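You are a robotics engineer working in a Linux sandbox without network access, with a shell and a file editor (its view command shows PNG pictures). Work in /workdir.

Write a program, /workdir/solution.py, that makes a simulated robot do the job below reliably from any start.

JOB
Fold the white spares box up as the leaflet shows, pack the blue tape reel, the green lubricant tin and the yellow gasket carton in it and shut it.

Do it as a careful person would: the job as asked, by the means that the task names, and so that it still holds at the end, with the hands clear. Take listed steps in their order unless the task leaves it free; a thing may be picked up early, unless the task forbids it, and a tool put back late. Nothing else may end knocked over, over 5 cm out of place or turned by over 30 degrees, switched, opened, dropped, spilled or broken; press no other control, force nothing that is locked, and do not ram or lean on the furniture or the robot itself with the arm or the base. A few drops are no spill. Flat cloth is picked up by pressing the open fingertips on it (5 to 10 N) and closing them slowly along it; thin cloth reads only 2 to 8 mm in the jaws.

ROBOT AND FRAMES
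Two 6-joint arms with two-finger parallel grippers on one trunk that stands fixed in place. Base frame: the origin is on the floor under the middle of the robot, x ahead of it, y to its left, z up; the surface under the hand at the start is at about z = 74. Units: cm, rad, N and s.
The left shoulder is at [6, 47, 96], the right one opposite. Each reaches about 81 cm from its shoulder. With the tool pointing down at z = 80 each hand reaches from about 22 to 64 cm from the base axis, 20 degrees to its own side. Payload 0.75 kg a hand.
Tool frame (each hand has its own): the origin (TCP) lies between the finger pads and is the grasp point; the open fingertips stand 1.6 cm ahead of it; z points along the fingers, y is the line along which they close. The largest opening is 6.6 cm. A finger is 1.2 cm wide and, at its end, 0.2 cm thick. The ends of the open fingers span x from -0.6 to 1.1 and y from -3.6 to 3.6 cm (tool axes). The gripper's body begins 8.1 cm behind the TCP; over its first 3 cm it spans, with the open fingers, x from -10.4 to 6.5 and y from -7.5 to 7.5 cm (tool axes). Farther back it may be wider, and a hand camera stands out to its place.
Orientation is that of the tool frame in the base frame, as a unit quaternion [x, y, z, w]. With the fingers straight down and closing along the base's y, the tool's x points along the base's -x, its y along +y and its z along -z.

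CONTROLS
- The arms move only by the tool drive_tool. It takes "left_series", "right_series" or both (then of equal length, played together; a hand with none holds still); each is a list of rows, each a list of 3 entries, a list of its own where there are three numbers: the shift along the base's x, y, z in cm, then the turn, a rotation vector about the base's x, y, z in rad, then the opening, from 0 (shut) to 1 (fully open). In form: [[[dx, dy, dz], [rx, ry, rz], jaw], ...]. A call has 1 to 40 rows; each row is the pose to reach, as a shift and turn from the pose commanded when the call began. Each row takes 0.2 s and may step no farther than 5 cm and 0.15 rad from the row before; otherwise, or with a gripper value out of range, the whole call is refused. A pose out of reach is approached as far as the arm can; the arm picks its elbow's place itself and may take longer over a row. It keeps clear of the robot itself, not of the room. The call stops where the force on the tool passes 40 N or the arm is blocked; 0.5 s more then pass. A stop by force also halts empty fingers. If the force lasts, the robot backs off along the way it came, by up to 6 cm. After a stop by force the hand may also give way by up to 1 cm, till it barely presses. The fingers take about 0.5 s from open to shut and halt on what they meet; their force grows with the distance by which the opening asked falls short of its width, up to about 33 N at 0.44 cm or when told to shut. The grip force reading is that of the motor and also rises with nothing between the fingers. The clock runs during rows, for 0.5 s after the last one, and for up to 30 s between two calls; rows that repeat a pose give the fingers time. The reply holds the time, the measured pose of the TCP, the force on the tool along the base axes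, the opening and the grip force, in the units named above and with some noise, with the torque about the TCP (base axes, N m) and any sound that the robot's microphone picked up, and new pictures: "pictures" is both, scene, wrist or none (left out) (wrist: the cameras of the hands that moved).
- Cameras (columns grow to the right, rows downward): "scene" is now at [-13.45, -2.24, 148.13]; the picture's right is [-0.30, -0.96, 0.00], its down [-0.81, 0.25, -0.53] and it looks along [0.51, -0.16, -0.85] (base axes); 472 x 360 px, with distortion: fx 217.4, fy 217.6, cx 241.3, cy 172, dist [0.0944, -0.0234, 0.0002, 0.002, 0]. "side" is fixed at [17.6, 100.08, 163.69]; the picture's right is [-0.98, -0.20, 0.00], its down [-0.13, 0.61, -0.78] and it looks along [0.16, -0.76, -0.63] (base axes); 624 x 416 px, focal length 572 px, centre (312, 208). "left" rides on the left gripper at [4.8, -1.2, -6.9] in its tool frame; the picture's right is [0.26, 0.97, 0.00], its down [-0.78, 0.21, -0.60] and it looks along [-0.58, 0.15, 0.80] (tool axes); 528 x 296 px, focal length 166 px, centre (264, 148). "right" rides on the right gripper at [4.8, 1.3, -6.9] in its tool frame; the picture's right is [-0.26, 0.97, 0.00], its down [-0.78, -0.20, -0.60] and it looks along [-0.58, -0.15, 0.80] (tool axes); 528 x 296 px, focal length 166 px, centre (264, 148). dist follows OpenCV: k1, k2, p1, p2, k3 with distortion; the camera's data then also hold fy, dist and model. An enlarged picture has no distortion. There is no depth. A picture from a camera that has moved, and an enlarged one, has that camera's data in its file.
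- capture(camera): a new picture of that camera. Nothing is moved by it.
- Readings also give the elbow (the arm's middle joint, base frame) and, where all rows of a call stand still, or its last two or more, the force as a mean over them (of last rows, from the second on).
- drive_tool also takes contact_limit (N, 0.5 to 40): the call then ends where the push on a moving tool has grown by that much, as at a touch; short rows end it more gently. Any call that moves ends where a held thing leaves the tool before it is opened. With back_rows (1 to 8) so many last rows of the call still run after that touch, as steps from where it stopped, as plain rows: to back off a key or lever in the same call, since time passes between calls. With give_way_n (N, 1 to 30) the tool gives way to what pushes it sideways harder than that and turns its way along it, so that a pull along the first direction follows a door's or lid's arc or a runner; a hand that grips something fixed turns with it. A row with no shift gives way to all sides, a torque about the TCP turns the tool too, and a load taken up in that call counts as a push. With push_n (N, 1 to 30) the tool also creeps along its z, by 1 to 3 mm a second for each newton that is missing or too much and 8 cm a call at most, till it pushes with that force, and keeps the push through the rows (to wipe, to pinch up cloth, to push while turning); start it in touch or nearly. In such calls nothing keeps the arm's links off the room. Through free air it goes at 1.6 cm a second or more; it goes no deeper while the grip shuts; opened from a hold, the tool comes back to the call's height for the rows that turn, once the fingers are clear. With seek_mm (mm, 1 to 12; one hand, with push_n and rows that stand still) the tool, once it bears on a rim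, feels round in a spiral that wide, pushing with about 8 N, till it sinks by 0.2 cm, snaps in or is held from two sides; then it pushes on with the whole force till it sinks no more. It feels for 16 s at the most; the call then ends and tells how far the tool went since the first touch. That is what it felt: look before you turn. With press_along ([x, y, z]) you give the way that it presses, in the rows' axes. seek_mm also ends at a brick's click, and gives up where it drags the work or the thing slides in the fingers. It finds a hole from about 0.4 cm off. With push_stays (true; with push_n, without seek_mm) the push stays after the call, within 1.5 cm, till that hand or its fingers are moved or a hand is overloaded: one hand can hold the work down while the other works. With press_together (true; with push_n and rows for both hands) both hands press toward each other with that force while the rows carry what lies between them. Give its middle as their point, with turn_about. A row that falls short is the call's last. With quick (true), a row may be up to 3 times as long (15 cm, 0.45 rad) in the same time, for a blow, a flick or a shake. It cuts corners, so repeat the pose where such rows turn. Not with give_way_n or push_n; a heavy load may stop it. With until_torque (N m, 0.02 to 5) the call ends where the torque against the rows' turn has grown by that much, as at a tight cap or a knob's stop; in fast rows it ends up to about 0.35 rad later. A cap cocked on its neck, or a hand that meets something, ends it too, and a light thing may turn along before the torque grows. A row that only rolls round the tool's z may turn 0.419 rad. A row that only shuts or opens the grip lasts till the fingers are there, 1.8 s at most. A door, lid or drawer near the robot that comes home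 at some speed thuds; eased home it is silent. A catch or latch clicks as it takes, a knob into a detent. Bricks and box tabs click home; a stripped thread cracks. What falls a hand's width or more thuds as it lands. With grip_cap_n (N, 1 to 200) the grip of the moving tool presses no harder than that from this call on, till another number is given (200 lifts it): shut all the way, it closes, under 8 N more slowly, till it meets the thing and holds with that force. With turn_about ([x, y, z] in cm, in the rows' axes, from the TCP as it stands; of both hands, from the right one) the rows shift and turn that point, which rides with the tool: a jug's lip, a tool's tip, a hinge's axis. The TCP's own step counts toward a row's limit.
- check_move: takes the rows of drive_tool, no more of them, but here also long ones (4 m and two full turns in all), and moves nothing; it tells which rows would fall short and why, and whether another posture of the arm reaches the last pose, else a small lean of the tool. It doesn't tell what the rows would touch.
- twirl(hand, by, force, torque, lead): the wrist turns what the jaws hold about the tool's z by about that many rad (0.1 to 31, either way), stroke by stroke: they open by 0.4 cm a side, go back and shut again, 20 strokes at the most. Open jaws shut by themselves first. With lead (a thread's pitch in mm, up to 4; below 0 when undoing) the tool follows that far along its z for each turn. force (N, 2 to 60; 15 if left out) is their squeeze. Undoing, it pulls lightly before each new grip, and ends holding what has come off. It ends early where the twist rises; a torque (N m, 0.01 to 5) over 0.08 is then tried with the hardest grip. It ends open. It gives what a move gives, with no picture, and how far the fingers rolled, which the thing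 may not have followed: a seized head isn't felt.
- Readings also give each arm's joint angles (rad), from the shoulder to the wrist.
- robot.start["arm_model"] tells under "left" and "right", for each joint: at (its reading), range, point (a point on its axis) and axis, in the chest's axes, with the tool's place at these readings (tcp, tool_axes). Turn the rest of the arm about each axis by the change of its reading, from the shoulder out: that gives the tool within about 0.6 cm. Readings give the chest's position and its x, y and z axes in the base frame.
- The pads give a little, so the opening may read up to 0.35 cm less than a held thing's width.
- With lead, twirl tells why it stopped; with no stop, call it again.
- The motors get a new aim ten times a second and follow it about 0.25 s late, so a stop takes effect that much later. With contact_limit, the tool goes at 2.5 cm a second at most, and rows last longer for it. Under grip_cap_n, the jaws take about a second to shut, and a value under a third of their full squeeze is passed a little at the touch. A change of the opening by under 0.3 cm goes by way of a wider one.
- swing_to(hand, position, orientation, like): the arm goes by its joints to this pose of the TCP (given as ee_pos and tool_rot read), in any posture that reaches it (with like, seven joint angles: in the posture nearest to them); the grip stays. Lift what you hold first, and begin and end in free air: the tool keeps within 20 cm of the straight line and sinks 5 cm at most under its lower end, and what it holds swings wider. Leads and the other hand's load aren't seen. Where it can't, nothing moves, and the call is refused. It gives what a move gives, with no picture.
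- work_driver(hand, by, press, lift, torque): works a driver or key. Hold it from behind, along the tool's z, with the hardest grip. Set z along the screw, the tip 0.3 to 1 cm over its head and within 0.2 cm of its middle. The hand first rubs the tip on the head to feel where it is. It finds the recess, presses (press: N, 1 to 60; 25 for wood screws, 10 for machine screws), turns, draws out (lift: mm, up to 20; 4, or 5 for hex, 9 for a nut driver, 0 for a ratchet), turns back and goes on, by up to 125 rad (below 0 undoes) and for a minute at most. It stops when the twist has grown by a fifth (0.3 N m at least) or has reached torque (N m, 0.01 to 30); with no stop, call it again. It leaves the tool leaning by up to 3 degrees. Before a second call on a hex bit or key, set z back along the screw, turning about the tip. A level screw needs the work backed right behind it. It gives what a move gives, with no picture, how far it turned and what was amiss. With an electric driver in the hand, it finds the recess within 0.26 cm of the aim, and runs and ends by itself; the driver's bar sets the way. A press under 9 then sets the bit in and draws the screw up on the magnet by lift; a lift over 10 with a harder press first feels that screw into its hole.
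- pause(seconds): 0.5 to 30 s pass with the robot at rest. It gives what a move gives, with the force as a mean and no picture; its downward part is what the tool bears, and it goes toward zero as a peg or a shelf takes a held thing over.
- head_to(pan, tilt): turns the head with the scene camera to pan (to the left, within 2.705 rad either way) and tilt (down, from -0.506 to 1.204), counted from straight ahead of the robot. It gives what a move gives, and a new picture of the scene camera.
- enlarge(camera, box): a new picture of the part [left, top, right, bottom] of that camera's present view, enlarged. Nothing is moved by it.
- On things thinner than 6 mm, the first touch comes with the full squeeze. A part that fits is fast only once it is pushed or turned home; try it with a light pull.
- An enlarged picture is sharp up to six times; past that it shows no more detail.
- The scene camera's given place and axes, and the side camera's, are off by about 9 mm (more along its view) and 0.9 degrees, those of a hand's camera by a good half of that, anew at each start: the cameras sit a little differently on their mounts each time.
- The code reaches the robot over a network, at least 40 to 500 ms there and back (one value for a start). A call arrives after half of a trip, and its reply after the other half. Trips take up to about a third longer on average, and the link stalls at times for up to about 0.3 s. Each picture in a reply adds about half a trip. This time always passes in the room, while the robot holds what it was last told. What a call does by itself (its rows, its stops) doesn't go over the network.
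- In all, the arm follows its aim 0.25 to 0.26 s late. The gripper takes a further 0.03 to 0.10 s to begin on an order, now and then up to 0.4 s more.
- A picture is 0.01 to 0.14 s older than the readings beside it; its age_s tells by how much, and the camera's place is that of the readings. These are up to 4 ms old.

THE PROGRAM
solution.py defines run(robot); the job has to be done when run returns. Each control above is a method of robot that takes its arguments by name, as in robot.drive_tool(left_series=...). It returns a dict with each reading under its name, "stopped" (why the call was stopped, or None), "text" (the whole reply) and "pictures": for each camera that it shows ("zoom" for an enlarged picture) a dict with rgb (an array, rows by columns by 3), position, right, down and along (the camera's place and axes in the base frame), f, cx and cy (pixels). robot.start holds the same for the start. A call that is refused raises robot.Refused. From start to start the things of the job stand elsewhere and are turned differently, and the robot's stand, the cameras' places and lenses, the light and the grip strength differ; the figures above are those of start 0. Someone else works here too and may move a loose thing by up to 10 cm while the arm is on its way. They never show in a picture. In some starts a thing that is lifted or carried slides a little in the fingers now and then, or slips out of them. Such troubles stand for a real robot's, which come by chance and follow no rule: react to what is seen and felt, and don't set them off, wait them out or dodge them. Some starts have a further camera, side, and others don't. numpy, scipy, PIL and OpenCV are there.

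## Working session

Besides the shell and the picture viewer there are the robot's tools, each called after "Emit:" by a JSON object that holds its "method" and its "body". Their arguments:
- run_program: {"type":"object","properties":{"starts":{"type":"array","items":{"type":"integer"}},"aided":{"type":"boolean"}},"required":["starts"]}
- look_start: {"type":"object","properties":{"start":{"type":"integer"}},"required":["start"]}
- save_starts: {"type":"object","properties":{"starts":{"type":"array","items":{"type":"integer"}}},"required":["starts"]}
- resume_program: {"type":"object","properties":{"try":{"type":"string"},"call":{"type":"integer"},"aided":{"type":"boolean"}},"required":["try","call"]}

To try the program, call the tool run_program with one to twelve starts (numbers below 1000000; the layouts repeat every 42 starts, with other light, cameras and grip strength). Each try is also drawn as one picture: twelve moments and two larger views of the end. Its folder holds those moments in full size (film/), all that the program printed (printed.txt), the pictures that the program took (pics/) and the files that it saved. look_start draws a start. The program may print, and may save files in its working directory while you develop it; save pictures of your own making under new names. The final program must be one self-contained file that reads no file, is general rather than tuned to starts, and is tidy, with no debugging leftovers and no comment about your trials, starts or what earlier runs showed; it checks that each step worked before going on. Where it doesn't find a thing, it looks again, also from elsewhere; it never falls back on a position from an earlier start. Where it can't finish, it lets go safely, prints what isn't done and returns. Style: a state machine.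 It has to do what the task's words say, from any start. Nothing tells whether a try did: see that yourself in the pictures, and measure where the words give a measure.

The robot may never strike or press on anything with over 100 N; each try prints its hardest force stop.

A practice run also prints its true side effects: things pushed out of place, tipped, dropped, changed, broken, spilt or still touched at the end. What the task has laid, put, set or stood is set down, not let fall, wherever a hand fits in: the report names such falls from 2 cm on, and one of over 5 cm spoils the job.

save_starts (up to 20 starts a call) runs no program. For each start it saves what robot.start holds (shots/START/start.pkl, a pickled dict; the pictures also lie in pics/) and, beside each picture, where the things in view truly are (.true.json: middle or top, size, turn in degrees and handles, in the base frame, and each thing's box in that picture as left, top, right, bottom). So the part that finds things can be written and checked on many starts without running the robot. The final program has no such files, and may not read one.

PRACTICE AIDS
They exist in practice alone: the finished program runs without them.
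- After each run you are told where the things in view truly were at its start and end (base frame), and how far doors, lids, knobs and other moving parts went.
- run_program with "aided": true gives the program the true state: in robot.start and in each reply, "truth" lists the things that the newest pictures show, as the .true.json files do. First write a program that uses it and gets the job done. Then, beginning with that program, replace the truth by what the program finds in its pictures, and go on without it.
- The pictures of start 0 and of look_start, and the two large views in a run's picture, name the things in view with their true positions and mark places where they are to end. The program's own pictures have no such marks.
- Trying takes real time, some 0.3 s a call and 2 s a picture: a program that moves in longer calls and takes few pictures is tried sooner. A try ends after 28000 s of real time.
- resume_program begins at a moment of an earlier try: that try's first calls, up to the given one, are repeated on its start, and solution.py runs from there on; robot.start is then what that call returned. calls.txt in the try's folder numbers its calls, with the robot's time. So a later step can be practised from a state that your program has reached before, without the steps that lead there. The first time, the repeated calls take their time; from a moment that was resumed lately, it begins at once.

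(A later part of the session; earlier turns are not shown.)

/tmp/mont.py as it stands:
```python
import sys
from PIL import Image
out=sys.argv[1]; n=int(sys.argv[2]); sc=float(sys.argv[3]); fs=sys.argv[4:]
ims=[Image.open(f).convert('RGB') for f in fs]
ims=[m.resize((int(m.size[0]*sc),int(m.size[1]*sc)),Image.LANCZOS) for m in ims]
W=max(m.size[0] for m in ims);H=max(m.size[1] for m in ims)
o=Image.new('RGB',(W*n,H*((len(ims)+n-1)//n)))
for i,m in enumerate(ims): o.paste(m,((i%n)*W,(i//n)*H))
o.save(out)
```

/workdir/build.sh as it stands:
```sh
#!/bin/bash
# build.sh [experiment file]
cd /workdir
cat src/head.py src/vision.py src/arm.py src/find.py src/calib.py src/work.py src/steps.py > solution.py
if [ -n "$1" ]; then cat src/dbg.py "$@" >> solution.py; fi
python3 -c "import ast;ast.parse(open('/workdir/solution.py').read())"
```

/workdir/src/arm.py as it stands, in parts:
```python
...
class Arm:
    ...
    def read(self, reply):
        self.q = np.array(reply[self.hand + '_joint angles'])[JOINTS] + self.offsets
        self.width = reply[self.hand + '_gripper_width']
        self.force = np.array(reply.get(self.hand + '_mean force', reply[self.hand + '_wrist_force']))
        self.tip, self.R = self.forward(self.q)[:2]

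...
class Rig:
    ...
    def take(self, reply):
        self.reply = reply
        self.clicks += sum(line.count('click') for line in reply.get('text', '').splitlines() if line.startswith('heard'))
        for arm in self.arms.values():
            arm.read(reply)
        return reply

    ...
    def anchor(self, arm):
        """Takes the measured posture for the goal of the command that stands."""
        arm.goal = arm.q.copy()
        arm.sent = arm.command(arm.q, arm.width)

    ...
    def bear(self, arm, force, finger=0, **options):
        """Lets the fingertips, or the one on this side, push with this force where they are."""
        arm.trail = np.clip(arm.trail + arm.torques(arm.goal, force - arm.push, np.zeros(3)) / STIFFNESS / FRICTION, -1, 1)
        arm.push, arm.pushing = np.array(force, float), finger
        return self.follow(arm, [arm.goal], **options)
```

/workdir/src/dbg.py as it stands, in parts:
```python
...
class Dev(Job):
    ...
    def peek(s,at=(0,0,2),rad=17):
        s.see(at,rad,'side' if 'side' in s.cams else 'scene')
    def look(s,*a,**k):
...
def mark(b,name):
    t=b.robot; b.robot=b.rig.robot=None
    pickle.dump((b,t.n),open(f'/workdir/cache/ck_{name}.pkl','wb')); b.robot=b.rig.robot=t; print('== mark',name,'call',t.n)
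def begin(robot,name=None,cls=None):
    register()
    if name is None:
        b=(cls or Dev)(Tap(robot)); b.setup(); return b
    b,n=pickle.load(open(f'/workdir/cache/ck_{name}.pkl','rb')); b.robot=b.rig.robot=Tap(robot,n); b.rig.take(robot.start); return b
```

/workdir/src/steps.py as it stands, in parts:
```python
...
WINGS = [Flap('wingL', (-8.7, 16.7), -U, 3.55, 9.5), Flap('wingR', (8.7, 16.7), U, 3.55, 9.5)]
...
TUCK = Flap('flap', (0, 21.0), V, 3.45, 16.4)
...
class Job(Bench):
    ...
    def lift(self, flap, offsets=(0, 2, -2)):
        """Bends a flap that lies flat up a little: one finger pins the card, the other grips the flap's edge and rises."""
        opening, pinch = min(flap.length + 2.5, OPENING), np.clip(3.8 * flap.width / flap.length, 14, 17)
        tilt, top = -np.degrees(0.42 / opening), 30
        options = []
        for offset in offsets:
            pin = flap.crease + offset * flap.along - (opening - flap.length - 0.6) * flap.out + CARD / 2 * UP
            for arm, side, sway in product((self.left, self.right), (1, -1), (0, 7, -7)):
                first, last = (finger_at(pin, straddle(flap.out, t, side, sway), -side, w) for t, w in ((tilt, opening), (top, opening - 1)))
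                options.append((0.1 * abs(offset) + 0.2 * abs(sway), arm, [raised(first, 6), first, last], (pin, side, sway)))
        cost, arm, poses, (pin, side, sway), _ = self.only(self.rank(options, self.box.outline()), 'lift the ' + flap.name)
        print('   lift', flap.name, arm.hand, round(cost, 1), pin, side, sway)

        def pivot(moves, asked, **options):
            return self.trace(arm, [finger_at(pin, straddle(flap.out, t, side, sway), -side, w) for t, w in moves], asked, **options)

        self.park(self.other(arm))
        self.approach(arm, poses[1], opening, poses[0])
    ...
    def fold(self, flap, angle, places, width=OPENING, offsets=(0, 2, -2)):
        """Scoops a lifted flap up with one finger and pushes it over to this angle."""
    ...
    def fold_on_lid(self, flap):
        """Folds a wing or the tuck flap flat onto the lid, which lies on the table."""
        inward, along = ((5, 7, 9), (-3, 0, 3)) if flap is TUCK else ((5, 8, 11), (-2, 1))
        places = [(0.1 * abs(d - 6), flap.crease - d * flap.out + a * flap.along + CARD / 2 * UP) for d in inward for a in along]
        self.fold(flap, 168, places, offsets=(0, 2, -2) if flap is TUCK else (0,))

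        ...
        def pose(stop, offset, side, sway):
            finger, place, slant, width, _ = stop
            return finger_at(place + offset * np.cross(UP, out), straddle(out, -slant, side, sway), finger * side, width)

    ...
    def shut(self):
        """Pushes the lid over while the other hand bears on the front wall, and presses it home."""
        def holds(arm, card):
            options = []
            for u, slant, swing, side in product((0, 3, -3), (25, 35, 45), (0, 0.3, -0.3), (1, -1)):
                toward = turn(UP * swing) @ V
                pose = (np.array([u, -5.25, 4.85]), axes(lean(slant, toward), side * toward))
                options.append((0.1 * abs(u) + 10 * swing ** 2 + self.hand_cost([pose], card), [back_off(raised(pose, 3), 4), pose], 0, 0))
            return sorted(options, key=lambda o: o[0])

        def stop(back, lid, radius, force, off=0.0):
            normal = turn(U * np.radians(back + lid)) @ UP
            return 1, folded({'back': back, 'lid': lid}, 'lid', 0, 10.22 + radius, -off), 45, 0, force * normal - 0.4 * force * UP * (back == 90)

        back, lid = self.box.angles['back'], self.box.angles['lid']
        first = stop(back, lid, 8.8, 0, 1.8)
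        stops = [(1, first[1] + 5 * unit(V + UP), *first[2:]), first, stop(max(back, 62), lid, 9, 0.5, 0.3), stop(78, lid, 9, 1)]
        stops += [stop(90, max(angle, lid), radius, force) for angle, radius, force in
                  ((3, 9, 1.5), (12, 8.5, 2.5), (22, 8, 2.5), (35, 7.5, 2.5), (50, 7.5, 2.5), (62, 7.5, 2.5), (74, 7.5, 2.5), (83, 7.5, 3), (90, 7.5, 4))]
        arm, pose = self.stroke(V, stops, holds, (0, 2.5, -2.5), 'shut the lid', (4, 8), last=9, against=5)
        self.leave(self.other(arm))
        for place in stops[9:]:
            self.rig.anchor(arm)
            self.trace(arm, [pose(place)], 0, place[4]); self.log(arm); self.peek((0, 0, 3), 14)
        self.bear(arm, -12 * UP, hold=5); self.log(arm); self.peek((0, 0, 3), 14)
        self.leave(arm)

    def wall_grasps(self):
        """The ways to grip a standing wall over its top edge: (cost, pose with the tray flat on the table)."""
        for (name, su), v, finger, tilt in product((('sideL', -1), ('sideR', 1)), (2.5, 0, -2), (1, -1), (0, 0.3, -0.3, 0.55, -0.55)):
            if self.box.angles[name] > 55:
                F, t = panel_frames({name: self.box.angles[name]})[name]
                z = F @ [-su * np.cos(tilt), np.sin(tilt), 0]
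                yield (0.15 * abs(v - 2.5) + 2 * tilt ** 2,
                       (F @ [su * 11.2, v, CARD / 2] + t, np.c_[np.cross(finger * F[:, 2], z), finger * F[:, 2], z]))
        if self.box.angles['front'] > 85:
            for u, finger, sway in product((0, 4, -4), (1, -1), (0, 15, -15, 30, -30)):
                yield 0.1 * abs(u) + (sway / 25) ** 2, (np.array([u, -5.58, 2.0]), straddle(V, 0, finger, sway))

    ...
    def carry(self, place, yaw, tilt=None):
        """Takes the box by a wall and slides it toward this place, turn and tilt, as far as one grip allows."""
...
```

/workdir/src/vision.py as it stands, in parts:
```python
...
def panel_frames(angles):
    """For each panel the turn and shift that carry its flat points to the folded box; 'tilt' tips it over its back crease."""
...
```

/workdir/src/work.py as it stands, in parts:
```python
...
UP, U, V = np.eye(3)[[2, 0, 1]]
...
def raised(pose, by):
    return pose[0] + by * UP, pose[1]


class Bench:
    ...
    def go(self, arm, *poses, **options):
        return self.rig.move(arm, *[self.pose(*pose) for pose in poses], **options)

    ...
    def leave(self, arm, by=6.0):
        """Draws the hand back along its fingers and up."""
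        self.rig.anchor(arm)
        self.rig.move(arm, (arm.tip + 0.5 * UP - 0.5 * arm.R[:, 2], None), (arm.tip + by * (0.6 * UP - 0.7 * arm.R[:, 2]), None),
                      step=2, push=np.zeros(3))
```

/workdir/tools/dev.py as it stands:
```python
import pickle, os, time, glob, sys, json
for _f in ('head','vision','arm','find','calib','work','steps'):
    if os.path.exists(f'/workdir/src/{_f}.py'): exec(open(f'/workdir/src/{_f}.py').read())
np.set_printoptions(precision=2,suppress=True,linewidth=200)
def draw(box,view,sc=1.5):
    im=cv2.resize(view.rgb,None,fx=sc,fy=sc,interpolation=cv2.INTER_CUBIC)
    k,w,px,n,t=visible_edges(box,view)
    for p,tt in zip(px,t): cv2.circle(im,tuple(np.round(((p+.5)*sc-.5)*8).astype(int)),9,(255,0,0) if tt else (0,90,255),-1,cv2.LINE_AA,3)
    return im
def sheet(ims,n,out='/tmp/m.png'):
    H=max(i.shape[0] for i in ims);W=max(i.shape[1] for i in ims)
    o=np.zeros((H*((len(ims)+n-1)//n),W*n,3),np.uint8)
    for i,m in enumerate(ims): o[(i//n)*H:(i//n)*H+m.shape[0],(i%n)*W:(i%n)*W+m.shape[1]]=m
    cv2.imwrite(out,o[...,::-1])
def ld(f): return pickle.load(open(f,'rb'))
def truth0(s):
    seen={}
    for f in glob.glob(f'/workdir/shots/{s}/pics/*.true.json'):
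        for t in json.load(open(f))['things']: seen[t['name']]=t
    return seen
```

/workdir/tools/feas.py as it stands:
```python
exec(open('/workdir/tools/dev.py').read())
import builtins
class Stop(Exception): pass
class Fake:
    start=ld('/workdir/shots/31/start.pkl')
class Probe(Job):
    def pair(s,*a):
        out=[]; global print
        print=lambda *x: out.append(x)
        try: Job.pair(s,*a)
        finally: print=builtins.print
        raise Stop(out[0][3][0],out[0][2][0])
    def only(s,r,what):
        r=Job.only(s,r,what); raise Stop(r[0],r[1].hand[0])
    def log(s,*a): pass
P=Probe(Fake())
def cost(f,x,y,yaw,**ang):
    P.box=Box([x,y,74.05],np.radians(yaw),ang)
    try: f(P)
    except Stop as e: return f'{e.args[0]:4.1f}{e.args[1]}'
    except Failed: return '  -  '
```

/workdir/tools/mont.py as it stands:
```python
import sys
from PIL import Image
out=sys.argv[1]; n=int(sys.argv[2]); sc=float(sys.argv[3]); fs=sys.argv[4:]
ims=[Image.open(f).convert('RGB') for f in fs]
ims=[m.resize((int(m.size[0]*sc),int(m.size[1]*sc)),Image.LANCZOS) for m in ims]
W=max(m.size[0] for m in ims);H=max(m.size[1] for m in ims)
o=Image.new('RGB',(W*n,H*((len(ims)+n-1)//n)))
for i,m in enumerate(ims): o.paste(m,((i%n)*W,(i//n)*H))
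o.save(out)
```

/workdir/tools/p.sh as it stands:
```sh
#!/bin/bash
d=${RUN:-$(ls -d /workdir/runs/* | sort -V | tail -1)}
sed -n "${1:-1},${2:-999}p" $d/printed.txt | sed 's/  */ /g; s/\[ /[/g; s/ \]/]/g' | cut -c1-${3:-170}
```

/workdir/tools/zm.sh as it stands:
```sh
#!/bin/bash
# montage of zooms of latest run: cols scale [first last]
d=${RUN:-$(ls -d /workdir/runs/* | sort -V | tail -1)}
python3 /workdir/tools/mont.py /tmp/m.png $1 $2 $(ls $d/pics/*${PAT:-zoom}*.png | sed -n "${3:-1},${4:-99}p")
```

Emit:
{"method": "resume_program", "body": {"try": "070_start31", "call": 512, "aided": true}}

```text
start 31: the program ran to its end; ended at 1290 s after 156 calls; force stops 0; side effects: spares box lid is still touched; picture: runs/071_start31/film.png
truly, at the start (base frame, cm): white spares box middle [33.6, -0.5, 74.1], turned -74.0 degrees; blue tape reel middle [49.9, -18.2, 74.8], turned -95.0 degrees; white spares box inside top [33.7, -0.5, 74.3], turned -74.0 degrees; green lubricant tin middle [34.8, -20.5, 74.9], turned -124.0 degrees; yellow gasket carton middle [58.3, -18.8, 74.9], turned 120.0 degrees; black diffuser middle [36.1, -34.2, 75.2], turned -90.0 degrees; black diffuser middle [27.3, -34.2, 75.2], turned -90.0 degrees; black diffuser middle [44.9, -34.2, 75.2], turned -90.0 degrees; white spares box back wall middle [41.3, 1.8, 74.1], turned to -0.0 degrees (shut 90.0, open 0.0); white spares box left side middle [30.4, 10.3, 74.1], turned to 0.0 degrees (shut 90.0, open 0.0); white spares box left back ear middle [38.1, 12.6, 74.1], turned to 0.0 degrees (shut 90.0, open 0.0); cream impeller middle [36.1, -43.0, 75.0], turned -73.0 degrees; white spares box front wall middle [25.8, -2.8, 74.1], turned to -0.0 degrees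 (shut 90.0, open 0.0); white spares box left front ear middle [22.4, 8.0, 74.1], turned to -0.0 degrees (shut 90.0, open 0.0); white spares box wall top middle [23.4, -3.5, 74.1], turned to -0.0 degrees (shut 90.0, open 0.0); cream impeller middle [27.3, -43.0, 75.0], turned -90.0 degrees
truly, at the end (base frame, cm): white spares box middle [34.5, -1.0, 74.1], turned -3.0 degrees; blue tape reel middle [49.9, -18.2, 74.8], turned -95.0 degrees; white spares box inside top [34.5, -0.9, 74.3], turned -3.0 degrees; green lubricant tin middle [34.8, -20.5, 74.9], turned -124.0 degrees; yellow gasket carton middle [58.3, -18.8, 74.9], turned 120.0 degrees; white spares box lid flap middle [34.6, 0.9, 86.5], turned to 101.0 degrees (shut 90.0, open 0.0); white spares box lid middle [34.8, 4.7, 82.7], turned to 57.2 degrees (shut 90.0, open 0.0); white spares box wall top middle [34.2, -6.6, 78.5], turned to 81.6 degrees (shut 90.0, open 0.0); white spares box right lid wing middle [43.1, 2.7, 82.2], turned to 101.9 degrees (shut 90.0, open 0.0); white spares box left lid wing middle [26.3, 3.6, 82.3], turned to 100.5 degrees (shut 90.0, open 0.0); white spares box back wall middle [34.9, 6.0, 76.0], turned to 59.2 degrees (shut 90.0, open 0.0); white spares box inner wall middle [34.2, -6.3, 76.4], turned to 97.3 degrees (shut 90.0, open 0.0); white spares box front wall middle [34.2, -7.0, 76.3], turned to 89.4 degrees (shut 90.0, open 0.0); white spares box right back ear middle [41.5, 4.2, 76.3], turned to 88.4 degrees (shut 90.0, open 0.0); white spares box left back ear middle [28.1, 4.9, 76.3], turned to 88.9 degrees (shut 90.0, open 0.0); white spares box left side middle [25.4, -0.5, 76.3], turned to 89.6 degrees (shut 90.0, open 0.0)
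truly, parts that move: white spares box back wall turns from 90 (shut) to 0 (open) degrees: -0 at the start, -0 to 90.6 on the way, 59.2 at the end; white spares box left side turns from 90 (shut) to 0 (open) degrees: 0 at the start, 0 to 89.6 on the way, 89.6 at the end; white spares box left back ear turns from 90 (shut) to 0 (open) degrees: 0 at the start, 0 to 90.1 on the way, 88.9 at the end; white spares box front wall turns from 90 (shut) to 0 (open) degrees: -0 at the start, -0 to 90.4 on the way, 89.4 at the end; white spares box left front ear turns from 90 (shut) to 0 (open) degrees: -0 at the start, -0 to 90.6 on the way, 89.5 at the end; white spares box wall top turns from 90 (shut) to 0 (open) degrees: -0 at the start, -0 to 82 on the way, 81.6 at the end; white spares box lid flap turns from 90 (shut) to 0 (open) degrees: 9.3 at the start, 9.3 to 172 on the way, 101 at the end; white spares box lid turns from 90 (shut) to 0 (open) degrees: -1.4 at the start, -1.4 to 93.8 on the way, 57.2 at the end
24.6, 12.7, 78.6], -67.0, 49) back 49.4 wingR 102.0
== mark wingR call 611
    carry the box left 0.4 [ 0.   -5.58  2.  ] [ 0.  0. -1.] (array([33.,  2.]), np.float64(-0.5235987755982987), np.float64(49.4))
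 l [13.03  5.08 10.28] [12.7   5.52  9.65] goal [12.88  5.27 10.07] F [-2. -0.  2.] w 0.84 ff 23.7
   see ([33.4, 3.9, 78.3], -30.0, 45) back 44.9 wingR 102.0
[32.9   2.2  74.07] -30.298203739246585
    carry the box left 1.5 [ 0.   -5.58  2.  ] [ 0.  0. -1.] (array([35.,  2.]), np.float64(-0.0872664625997166), np.float64(0.0))
 l [ 4.4  -4.7   2.11] [ 4.03 -3.92  2.11] goal [ 4.3  -4.16  2.  ] F [-8.  5.  2.] w 0.86 ff 23.1
   see ([34.4, 2.3, 74.1], -4.0, 0) inner 97 back 42.2 wingR 102.0
[34.77  2.09 74.07] -4.573921259900861
== mark down call 629
   pair shut the lid left [8.7 8.4 0.4 4.9] [0 1 0] hold [ 0.   -5.25  4.85] [ 0.    0.42 -0.91] 0
[12.6 11.7] [12.5 11.8] [12.5 11.8] [ 1.  1. -3.]   see ([34.4, 2.4, 74.2], -4.0, 0) earFL 90 back 60.2 lid 2.1 flap 101.0
[ 8.8 13.1] [ 8.7 13.3] [ 8.7 13.3] [-4.  3.  1.]   see ([34.4, 2.4, 74.2], -4.0, 1) back 75.6 lid 3.7 flap 101.0
[ 5.6 13.4] [ 5.5 13.3] [ 5.5 13.3] [-4.  5.  1.]   see ([34.4, 2.4, 74.3], -4.0, 1) back 87.9 lid 5.3 flap 101.0
[ 4.3 12.8] [ 4.1 12.9] [ 4.1 12.9] [-3.  4.  3.]   see ([34.4, 2.4, 74.2], -4.0, 0) back 90.6 lid 11.6 flap 101.0
[ 3.  11.9] [ 3.1 11.8] [ 3.1 11.8] [-4.  4.  4.]   see ([34.4, 2.4, 74.2], -4.0, 0) back 90.6 lid 21.2 flap 101.0
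[ 1.7 10.7] [ 1.8 10.6] [ 1.8 10.6] [-4.  3.  3.]   see ([34.3, 2.4, 74.1], -4.0, 0) back 90.6 lid 33.4 flap 101.0
[0.3 9.4] [0.4 9.2] [0.4 9.2] [-3.  4.  5.]   see ([34.3, 2.4, 74.1], -4.0, 0) earBR 90 back 90.6 lid 49.4 flap 101.0
 l [-0.01 -0.5   8.02] goal [-0.   -0.65  8.09] F [-3.  3.  4.] w 0.02 ff 18.1
   see ([34.3, 2.2, 74.1], -5.0, 0) back 90.6 lid 60.5 flap 101.0
 l [-0.03 -1.14  6.5 ] goal [-0.   -1.26  6.65] F [-3.  3.  4.] w 0.02 ff 18.6
   see ([34.3, 2.2, 74.1], -5.0, 0) back 90.6 lid 74.5 flap 101.0
 l [-0.03 -1.25  5.24] goal [-0.   -1.52  5.5 ] F [-4.  3.  5.] w 0.02 ff 18.3
   see ([34.3, 2.3, 74.1], -5.0, 0) back 90.6 lid 84.6 flap 101.0
 l [ 0.12 -1.34  4.43] goal [ 0.   -1.58  4.59] F [-3.  3.  5.] w 0.02 ff 18.1
   see ([34.3, 2.3, 74.1], -5.0, 0) back 90.6 lid 91.7 flap 101.0
 l [ 0.03 -1.18  4.11] goal [ 0.   -1.58  4.59] F [ 1. -2. 11.] w 0.02 ff 18.1
   see ([34.3, 2.3, 74.1], -5.0, 0) back 90.2 lid 93.8 flap 100.9
   see ([34.5, -1.0, 74.1], -3.0, 0) earBR 88 back 59.2 lid 57.2 flap 101.0
== mark shut call 668
```

```bash
cd /workdir; tools/p.sh 1 52 170; ls runs/071_start31/pics | grep png | wc -l; N=$(ls runs/071_start31/pics/*zoom*.png | wc -l); tools/zm.sh 3 0.7 $((N-8)) $N
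```

```text
 see ([23.7, 7.8, 77.9], -79.0, 39) sideR 90 sideL 89 earBR 88 earBL 89 top 81 back 39.1 wingR 0.7 wingL 101 flap 101
 lift wingR left 2.9 [6.8 16.7 0.28] 1 7
 l [6.84 16.4 0.3] [12.78 16.64 0.] goal [9.81 16.7 0.07] F [-13. -2. 28.] w 5.95 ff 0.1
 l [6.88 16.47 0.39] [12.77 16.72 0.07] goal [9.81 16.7 0.03] F [-14. -4. 28.] w 5.9 ff 0.2
 l [7.55 16.47 0.29] [12.74 16.68 0.03] goal [9.81 16.7 0.03] F [-7. -0. 25.] w 5.2 ff 6.6
 l [7.56 16.43 0.28] [12.76 16.64 0.02] goal [9.81 16.7 0.03] F [-8. 1. 29.] w 5.21 ff 6.6
 l [7.56 16.49 0.28] [12.7 16.71 0.02] goal [9.81 16.7 0.03] F [-8. 1. 29.] w 5.15 ff 12.7
 l [7.78 16.43 0.34] [10.22 16.54 0.63] goal [10.08 16.49 0.63] F [-10. -1. 30.] w 2.46 ff 5.2
 see ([23.8, 7.2, 77.9], -79.0, 39) front 89 back 38.9 wingR 1.7
 see ([23.9, 6.3, 77.9], -79.0, 39) back 39.4 wingR 1.5
 lift wingR left 6.1 [6.8 16.7 0.28] 1 7
 l [6.74 16.54 0.29] [12.72 16.76 -0.01] goal [9.81 16.7 0.07] F [-7. -1. 25.] w 6.0 ff 0.0
the left hand cannot reach [41.3 -0.5 74.1]
 carry the box left 0.1 [-9.19 2.5 2.19] [0.02 0. -1.] (array([23.5, 8.]), np.float64(-1.3962634015954636), np.float64(39.4))
 l [-11.2 5.71 3.83] goal [-11.1 5.77 3.89] F [2. 0. -0.] w 0.02 ff 17.6
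 see ([25.1, 11.2, 78.3], -66.0, 45) back 45.2
 lift wingR left 1.2 [6.8 16.7 0.28] -1 0
 l [12.83 16.46 0.] [6.87 16.5 0.38] goal [9.81 16.7 0.07] F [2. 2. 24.] w 5.97 ff 0.2
 l [12.83 16.46 0.] [6.87 16.5 0.38] goal [9.81 16.7 0.07] F [2. 2. 24.] w 5.97 ff 0.2
 l [12.83 16.55 0.04] [7.52 16.56 0.3] goal [9.81 16.7 0.07] F [6. 3. 21.] w 5.31 ff 6.4
 l [12.82 16.56 0.05] [7.53 16.56 0.3] goal [9.81 16.7 0.07] F [1. 2. 22.] w 5.3 ff 6.6
 l [12.5 16.51 -0.06] [7.51 16.51 0.2] goal [9.81 16.7 0.07] F [3. 3. 23.] w 5.0 ff 13.3
 l [12.29 16.48 0.97] [7.4 16.51 0.27] goal [9.96 16.51 0.62] F [12. 4. 11.] w 4.94 ff 12.2
 see ([25.0, 11.3, 78.3], -66.0, 45) back 44.5 wingR 17.5
 l [7.83 16.4 0.26] goal [9.82 16.51 1.08] F [-5. -1. 15.] w 0.0 ff 18.0
 see ([24.9, 11.4, 78.3], -67.0, 45) back 45.1 wingR 4.8
 see ([25.0, 11.2, 78.3], -66.0, 45) back 45.1 wingR 4.8
 lift wingR left 1.1 [6.8 16.7 0.28] -1 0
 l [12.82 16.68 0.02] [6.93 16.66 0.42] goal [9.81 16.7 0.07] F [-6. -0. 28.] w 5.91 ff 0.1
 l [12.82 16.68 0.02] [6.93 16.66 0.42] goal [9.81 16.7 0.07] F [-6. -0. 28.] w 5.91 ff 0.1
 l [12.79 16.66 -0.02] [7.71 16.64 0.25] goal [9.81 16.7 0.07] F [-1. 0. 24.] w 5.09 ff 6.3
 l [12.82 16.65 -0.02] [7.78 16.63 0.24] goal [9.81 16.7 0.07] F [-0. 2. 28.] w 5.05 ff 7.3
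 l [12.53 16.67 -0.01] [7.86 16.64 0.24] goal [9.81 16.7 0.07] F [-3. 1. 28.] w 4.67 ff 12.8
 l [12.34 16.62 0.83] [7.83 16.6 0.23] goal [10.15 16.64 0.6] F [7. 3. 17.] w 4.55 ff 11.6
 see ([25.0, 11.0, 78.3], -66.0, 45) back 44.5 wingR 19.6
 l [11.35 16.43 1.3] [8.33 16.54 0.33] goal [9.99 16.64 1.01] F [12. 3. 15.] w 3.18 ff 13.6
 see ([24.8, 11.9, 78.5], -66.0, 48) back 47.9 wingR 25.5
 l [10.64 16.15 1.87] [7.86 16.32 0.33] goal [9.22 16.64 1.06] F [11. 3. 13.] w 3.18 ff 13.6
 see ([24.5, 12.7, 78.6], -68.0, 49) back 48.6 wingR 36.7
 see ([24.6, 12.7, 78.6], -67.0, 49) back 49.3 wingR 14.1
== mark wingR0 call 582
 pair fold the wingR right [6.7 4.1 2.5 3.2] [0 -1 -30] hold [-2.3 14.7 0.43] [0.49 -0.19 -0.85] 3.0
[20 r3.4 0.3][27 r3.3 0.3][39 r2.5 0.4][53 r2.4 0.4][105 r3.0 0.4][127 r2.9 0.1][148 r2.8 0.1][158 r2.7 0.1][164 r2.6 0.1][168 r2.5 0.2] r [6.24 16.74 0.76] [2.29 19.06 5
 see ([24.6, 12.7, 78.6], -67.0, 49) back 49.0 wingR 172.0
 see ([24.6, 12.7, 78.6], -67.0, 49) back 49.4 wingR 102.0
== mark wingR call 611
 carry the box left 0.4 [0. -5.58 2.] [0. 0. -1.] (array([33., 2.]), np.float64(-0.5235987755982987), np.float64(49.4))
 l [13.03 5.08 10.28] [12.7 5.52 9.65] goal [12.88 5.27 10.07] F [-2. -0. 2.] w 0.84 ff 23.7
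 see ([33.4, 3.9, 78.3], -30.0, 45) back 44.9 wingR 102.0
[32.9 2.2 74.07] -30.298203739246585
 carry the box left 1.5 [0. -5.58 2.] [0. 0. -1.] (array([35., 2.]), np.float64(-0.0872664625997166), np.float64(0.0))
 l [4.4 -4.7 2.11] [4.03 -3.92 2.11] goal [4.3 -4.16 2.] F [-8. 5. 2.] w 0.86 ff 23.1
29
```

View /tmp/m.png

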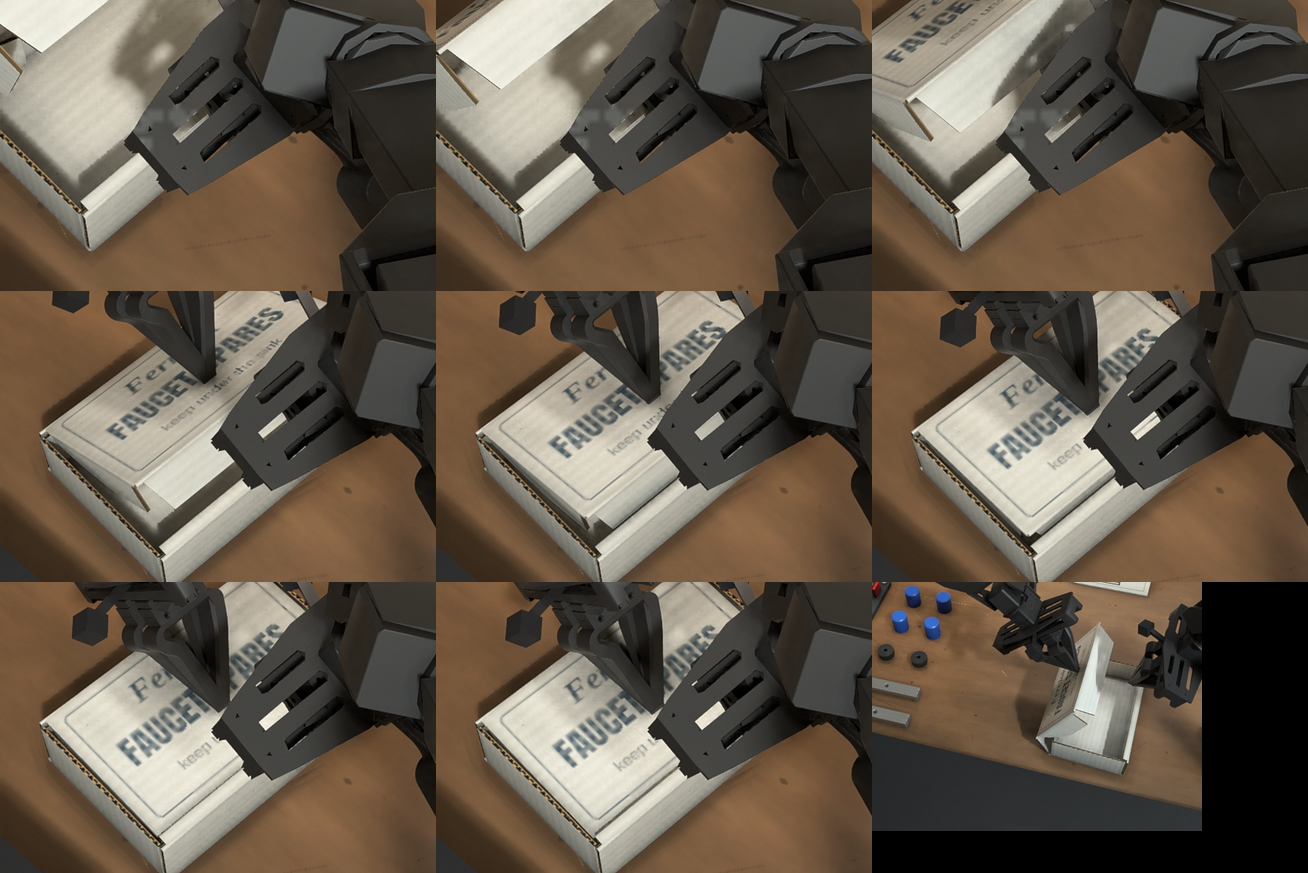

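```bash
cd /workdir; ls runs | head -12; ls runs/00*/pics/*zoom*png | head -20; ls /tmp/*.png | head -30
```

```text
004_start0
005_start10
006_start0
007_start0
008_start31
009_start34
009_start40
010_start40
011_start31
012_start31
013_start31
014_start31
runs/004_start0/pics/003_zoom.png
runs/004_start0/pics/004_zoom.png
runs/004_start0/pics/005_zoom.png
runs/004_start0/pics/006_zoom.png
runs/004_start0/pics/007_zoom.png
runs/004_start0/pics/008_zoom.png
runs/005_start10/pics/003_zoom.png
runs/005_start10/pics/004_zoom.png
runs/005_start10/pics/005_zoom.png
runs/005_start10/pics/006_zoom.png
runs/005_start10/pics/007_zoom.png
runs/005_start10/pics/011_zoom.png
runs/006_start0/pics/004_zoom.png
runs/006_start0/pics/006_zoom.png
runs/006_start0/pics/008_zoom.png
runs/006_start0/pics/010_zoom.png
runs/007_start0/pics/004_zoom.png
runs/007_start0/pics/006_zoom.png
runs/007_start0/pics/009_zoom.png
runs/007_start0/pics/011_zoom.png
/tmp/m.png
```

```bash
cd /workdir; python3 tools/mont.py /tmp/m.png 2 1.0 runs/004_start0/pics/00[3-8]_zoom.png
```

```text
(no output)
```

View /tmp/m.png

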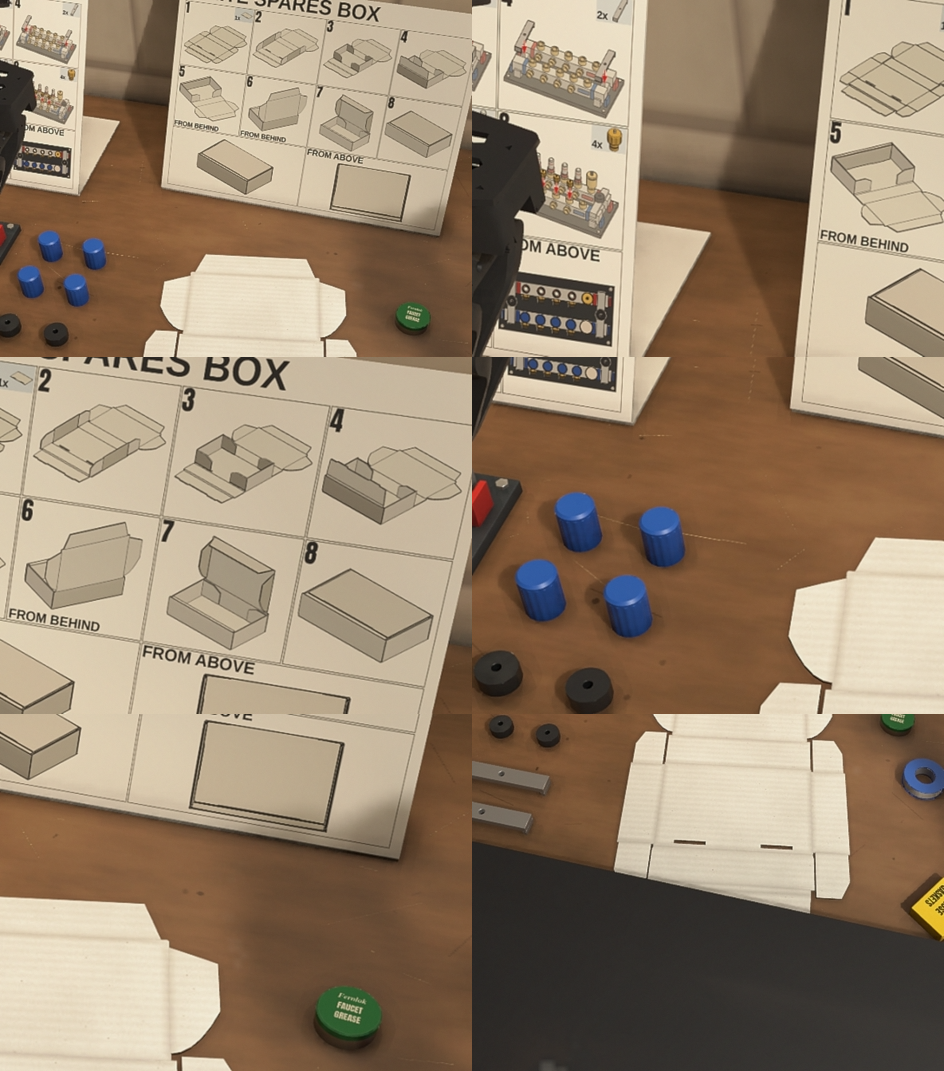

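```bash
cd /workdir; python3 - <<'E'
s=open('src/steps.py').read()
s=s.replace("np.clip(3.8 * flap.width / flap.length, 14, 17)","np.clip(3.1 * flap.width / flap.length, 10, 15)")
s=s.replace("0.1 * abs(offset) + 0.2 * abs(sway), arm, [raised","0.1 * abs(offset) + 0.5 * abs(sway), arm, [raised")
s=s.replace("self.fold(flap, 168, places","self.fold(flap, 126, places")
s=s.replace("            if self.box.angles[name] > 55:\n                F, t = panel_frames({name: self.box.angles[name]})[name]","            if self.box.angles[name] > 55 and self.box.angles['front'] < 85:\n                F, t = panel_frames({name: self.box.angles[name]})[name]")
s=s.replace("(62, 7.5, 2.5), (74, 7.5, 2.5), (83, 7.5, 3), (90, 7.5, 4))]","(60, 7.5, 3), (69, 7.5, 3.5), (78, 7.5, 4), (84, 7.5, 4), (90, 7.5, 5))]")
s=s.replace("'shut the lid', (4, 8), last=9, against=5)","'shut the lid', (4, 8), last=12, against=4)")
s=s.replace("for place in stops[9:]:","for place in stops[12:]:")
s=s.replace("""        self.bear(arm, -12 * UP, hold=5); self.log(arm); self.peek((0, 0, 3), 14)
        self.leave(arm)
""","""        self.bear(arm, -12 * UP, hold=5); self.log(arm); self.peek((0, 0, 3), 14)
        self.rig.anchor(arm)
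        self.go(arm, raised(pose(stops[-1]), 2), push=np.zeros(3)); self.log(arm); self.peek((0, 0, 3), 14)
        self.go(arm, raised(pose(stops[-1]), 10))
""")
open('src/steps.py','w').write(s)
E
cat > /tmp/t.py <<'E'
exec(open('/workdir/tools/feas.py').read())
A=dict(sideL=90,sideR=90,earBL=88,earBR=88,earFL=90,earFR=90,front=89.5,top=81,inner=98,back=42,tilt=42)
for yaw in (-75,-65,-55):
  for x in (24,27):
    for y in (4,8,11):
      print(yaw,x,y,[cost(lambda p:p.lift(f,(0,)),x,y,yaw,**A)+'/'+cost(lambda p:p.fold_on_lid(f),x,y,yaw,**A,**{f.name:15}) for f in [TUCK]+WINGS],flush=True)
E
time python3 /tmp/t.py
```

```text
-75 24 4 [' 0.5l/ 5.5l', ' 0.2l/ 2.5l', '  -  / 1.6r']
-75 24 8 [' 0.6l/ 5.4l', ' 0.2l/ 2.7l', ' 2.3l/ 1.9r']
-75 24 11 [' 0.6l/ 5.2l', ' 0.2l/ 4.9l', ' 0.7l/ 2.5r']
-75 27 4 [' 1.1l/  -  ', ' 0.4l/ 2.6l', '  -  / 1.7r']
-75 27 8 [' 0.5l/ 7.4l', ' 0.2l/ 3.5l', '  -  / 2.3r']
-75 27 11 [' 0.6l/ 8.5l', ' 0.2l/ 6.9l', ' 1.9l/ 3.3r']
-65 24 4 [' 0.5l/ 2.7l', ' 0.2l/ 3.4l', ' 6.8l/ 2.4r']
-65 24 8 [' 0.6l/ 2.7l', ' 0.2l/ 4.6l', ' 1.1l/ 3.2r']
-65 24 11 [' 0.6l/ 5.3l', ' 0.3l/20.6l', ' 1.3l/ 5.0r']
-65 27 4 [' 0.5l/ 4.9l', ' 0.2l/ 3.8l', '  -  / 2.7r']
-65 27 8 [' 0.5l/ 4.4l', ' 0.2l/ 9.3l', ' 2.3l/ 4.7r']
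-65 27 11 [' 0.6l/  -  ', ' 0.2l/  -  ', ' 0.9l/  -  ']
-55 24 4 [' 0.5l/ 3.4l', ' 0.2l/ 7.3l', ' 1.6l/ 4.1r']
-55 24 8 [' 0.6l/ 6.9l', ' 0.3l/14.4l', ' 2.5l/ 7.9r']
-55 24 11 [' 0.6l/  -  ', ' 0.4l/  -  ', ' 3.1l/  -  ']
-55 27 4 [' 0.5l/ 5.7l', ' 0.1l/ 7.7l', ' 4.0l/ 5.2r']
-55 27 8 [' 0.5l/  -  ', ' 0.2l/  -  ', ' 1.5l/  -  ']
-55 27 11 [' 0.6l/  -  ', ' 0.3l/  -  ', ' 1.8l/  -  ']
real	1m6.117s
user	1m3.676s
sys	0m0.223s
```

```bash
cd /workdir; cat > /tmp/e.py <<'E'
def run(robot):
    b=begin(robot,'tuck0'); rig=b.rig; L,Rr=b.left,b.right; robot=b.robot
    for a in (L,Rr): rig.anchor(a)
    b.peek=lambda *a: None
    b.watch=('back','lid','flap','wingL','wingR'); b.look()
    b.fold_on_lid(TUCK); b.look()
    b.carry(np.array([24,8.0]),np.radians(-66)); b.look(); print(b.box.origin,np.degrees(b.box.yaw))
    for f in WINGS:
        for i in range(4):
            try: b.lift(f,(0,))
            except Failed as e: print(e); b.carry(np.array([24,8.5]),np.radians(-66))
            b.look()
            if b.box.angles[f.name]>8: break
        b.fold_on_lid(f); b.look()
    b.carry(np.array([35,2.0]),np.radians(-5),0); b.look(); print(b.box.origin,np.degrees(b.box.yaw))
    if b.box.angles['tilt']>5 or b.box.yaw<-0.3: b.carry(np.array([35,2.0]),np.radians(-5),0); b.look()
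    del b.peek
    mark(b,'down')
    b.shut(); b.look(); mark(b,'shut')
    rig.take(robot.pause(seconds=20)); b.look()
E
./build.sh /tmp/e.py
```

```text
(no output)
```

Emit:
{"method": "resume_program", "body": {"try": "069_start31", "call": 417, "aided": true}}

```text
start 31: the program ran to its end; ended at 1253 s after 215 calls; force stops 4, the hardest at 41 N; side effects: none; picture: runs/072_start31/film.png
truly, at the start (base frame, cm): white spares box middle [33.6, -0.5, 74.1], turned -74.0 degrees; blue tape reel middle [49.9, -18.2, 74.8], turned -95.0 degrees; white spares box inside top [33.7, -0.5, 74.3], turned -74.0 degrees; green lubricant tin middle [34.8, -20.5, 74.9], turned -124.0 degrees; yellow gasket carton middle [58.3, -18.8, 74.9], turned 120.0 degrees; black diffuser middle [36.1, -34.2, 75.2], turned -90.0 degrees; black diffuser middle [27.3, -34.2, 75.2], turned -90.0 degrees; black diffuser middle [44.9, -34.2, 75.2], turned -90.0 degrees; white spares box back wall middle [41.3, 1.8, 74.1], turned to -0.0 degrees (shut 90.0, open 0.0); white spares box left side middle [30.4, 10.3, 74.1], turned to 0.0 degrees (shut 90.0, open 0.0); white spares box left back ear middle [38.1, 12.6, 74.1], turned to 0.0 degrees (shut 90.0, open 0.0); cream impeller middle [36.1, -43.0, 75.0], turned -73.0 degrees; white spares box front wall middle [25.8, -2.8, 74.1], turned to -0.0 degrees (shut 90.0, open 0.0); white spares box left front ear middle [22.4, 8.0, 74.1], turned to -0.0 degrees (shut 90.0, open 0.0); white spares box wall top middle [23.4, -3.5, 74.1], turned to -0.0 degrees (shut 90.0, open 0.0); cream impeller middle [27.3, -43.0, 75.0], turned -90.0 degrees
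truly, at the end (base frame, cm): white spares box middle [36.2, -12.0, 74.1], turned 4.0 degrees; blue tape reel middle [49.9, -18.2, 74.8], turned -95.0 degrees; white spares box inside top [36.2, -11.9, 74.3], turned 4.0 degrees; green lubricant tin middle [34.8, -20.5, 74.9], turned -124.0 degrees; yellow gasket carton middle [58.3, -18.8, 74.9], turned 120.0 degrees; white spares box lid flap middle [35.6, -2.1, 88.7], turned to 76.5 degrees (shut 90.0, open 0.0); white spares box lid middle [35.6, -2.0, 82.7], turned to 24.8 degrees (shut 90.0, open 0.0); white spares box left lid wing middle [26.4, -3.9, 83.3], turned to 70.5 degrees (shut 90.0, open 0.0); white spares box right lid wing middle [44.8, -2.8, 83.3], turned to 71.6 degrees (shut 90.0, open 0.0); white spares box back wall middle [35.7, -4.8, 75.8], turned to 50.2 degrees (shut 90.0, open 0.0); white spares box wall top middle [36.5, -17.6, 78.5], turned to 83.8 degrees (shut 90.0, open 0.0); white spares box left back ear middle [29.1, -6.9, 76.3], turned to 90.9 degrees (shut 90.0, open 0.0); white spares box right back ear middle [42.6, -6.0, 76.3], turned to 89.5 degrees (shut 90.0, open 0.0); white spares box inner wall middle [36.5, -17.3, 76.4], turned to 95.1 degrees (shut 90.0, open 0.0); white spares box front wall middle [36.6, -18.0, 76.3], turned to 89.3 degrees (shut 90.0, open 0.0); white spares box left side middle [27.0, -12.6, 76.3], turned to 88.8 degrees (shut 90.0, open 0.0)
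truly, parts that move: white spares box back wall turns from 90 (shut) to 0 (open) degrees: -0 at the start, -0 to 91.4 on the way, 50.2 at the end; white spares box left side turns from 90 (shut) to 0 (open) degrees: 0 at the start, 0 to 88.8 on the way, 88.8 at the end; white spares box left back ear turns from 90 (shut) to 0 (open) degrees: 0 at the start, 0 to 106.9 on the way, 90.9 at the end; white spares box front wall turns from 90 (shut) to 0 (open) degrees: -0 at the start, -0 to 90.6 on the way, 89.3 at the end; white spares box left front ear turns from 90 (shut) to 0 (open) degrees: -0 at the start, -0 to 90.9 on the way, 89.5 at the end; white spares box wall top turns from 90 (shut) to 0 (open) degrees: -0 at the start, -0 to 83.8 on the way, 83.8 at the end; white spares box lid flap turns from 90 (shut) to 0 (open) degrees: 9.3 at the start, 9.3 to 139.1 on the way, 76.5 at the end; white spares box lid turns from 90 (shut) to 0 (open) degrees: -1.4 at the start, -1.4 to 47.7 on the way, 24.8 at the end
13.4] [ 5.6 13.3] [-3.  3.  1.]   see ([34.5, 2.2, 74.3], -5.0, 2) back 87.4 lid 5.2 wingR 79.5 wingL 70.5 flap 80.0
[ 4.3 12.8] [ 3.9 13. ] [ 4.  12.9] [-3.  5.  3.]   see ([34.5, 2.2, 74.2], -5.0, 1) back 90.6 lid 12.8 wingR 79.5 wingL 70.5 flap 80.0
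[ 3.  11.9] [ 3.1 11.9] [ 3.1 11.9] [-3.  6.  3.]   see ([34.5, 2.2, 74.2], -5.0, 0) top 83 inner 96 back 90.6 lid 21.1 wingR 79.5 wingL 70.5 flap 80.0
[ 1.7 10.7] [ 1.9 10.6] [ 1.9 10.6] [-3.  4.  4.]   see ([34.5, 2.2, 74.2], -5.0, 0) back 90.6 lid 33.8 wingR 79.5 wingL 70.5 flap 80.0
[0.3 9.4] [0.5 9.8] [0.6 9.8] [-9. 12. 14.]   see ([34.5, 2.2, 74.3], -5.0, 2) earBR 99 earBL 97 back 91.0 lid 44.0 wingR 75.6 wingL 70.5 flap 80.0
   STOP 614 stopped in row 2 (left hand): the force on the tool passed its limit at 40 N (the readings are from after the 
[-0.5  8.3] [-0. 10.] [-0. 10.] [3. 1. 0.]   see ([34.9, 1.8, 74.5], -6.0, 3) earBR 106 earBL 107 back 91.3 lid 43.1 wingR 74.9 wingL 70.5 flap 80.0
[-1.   7.3] [-0.8  9.5] [-0.8  9.5] [-9. 18. 26.]   see ([35.7, -0.2, 74.1], -6.0, 0) back 91.4 lid 43.8 wingR 73.5 wingL 70.5 flap 85.8
   STOP 618 stopped in row 4 (left hand): the force on the tool passed its limit at 40 N (the readings are from after the 
[-1.4  6.1] [-1.3  9.5] [-1.3  9.5] [ 4. -3.  0.]   see ([36.3, -1.6, 74.1], -6.0, 0) earBR 96 back 90.8 lid 43.4 wingR 73.4 wingL 70.5 flap 106.5
   STOP 621 stopped in row 6 (left hand): the force on the tool passed its limit at 40 N (the readings are from after the 
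 l [ 1.62 -1.44  9.23] goal [ 1.62 -1.44  9.23] F [ 3. -2.  2.] w 0.0 ff 0.1
   see ([37.1, -2.5, 74.1], -4.0, 0) earBR 90 earBL 91 back 86.8 lid 46.6 wingR 72.4 wingL 70.5 flap 40.5
   STOP 623 stopped in row 7 (left hand): the force on the tool passed its limit at 41 N (the readings are from after the 
 l [ 1.78 -1.22  8.79] goal [ 1.78 -1.22  8.79] F [ 2. -1.  2.] w 0.0 ff 0.0
   see ([37.2, -2.6, 74.1], -3.0, 0) back 86.6 lid 47.5 wingR 71.7 wingL 70.5 flap 39.3
 l [ 1.69 -0.24  7.74] goal [ 1.78 -1.22  8.79] F [ 0.  0. 15.] w 0.17 ff 4.2
   see ([37.2, -2.6, 74.1], -3.0, 0) back 86.8 lid 47.7 wingR 71.7 wingL 70.5 flap 39.3
 l [ 1.72 -1.48  8.14] goal [ 0.   -1.58  6.59] F [-1.  9. 10.] w 0.0 ff 0.4
   see ([37.3, -4.3, 74.1], -2.0, 0) sideR 89 back 90.6 lid 33.1 wingR 71.6 wingL 70.5 flap 71.8
   see ([36.2, -12.0, 74.1], 4.0, 0) back 50.2 lid 24.8 wingR 71.6 wingL 70.5 flap 76.5
== mark shut call 630
   see ([36.2, -12.0, 74.1], 4.0, 0) back 50.2 lid 24.8 wingR 71.6 wingL 70.5 flap 76.5
```

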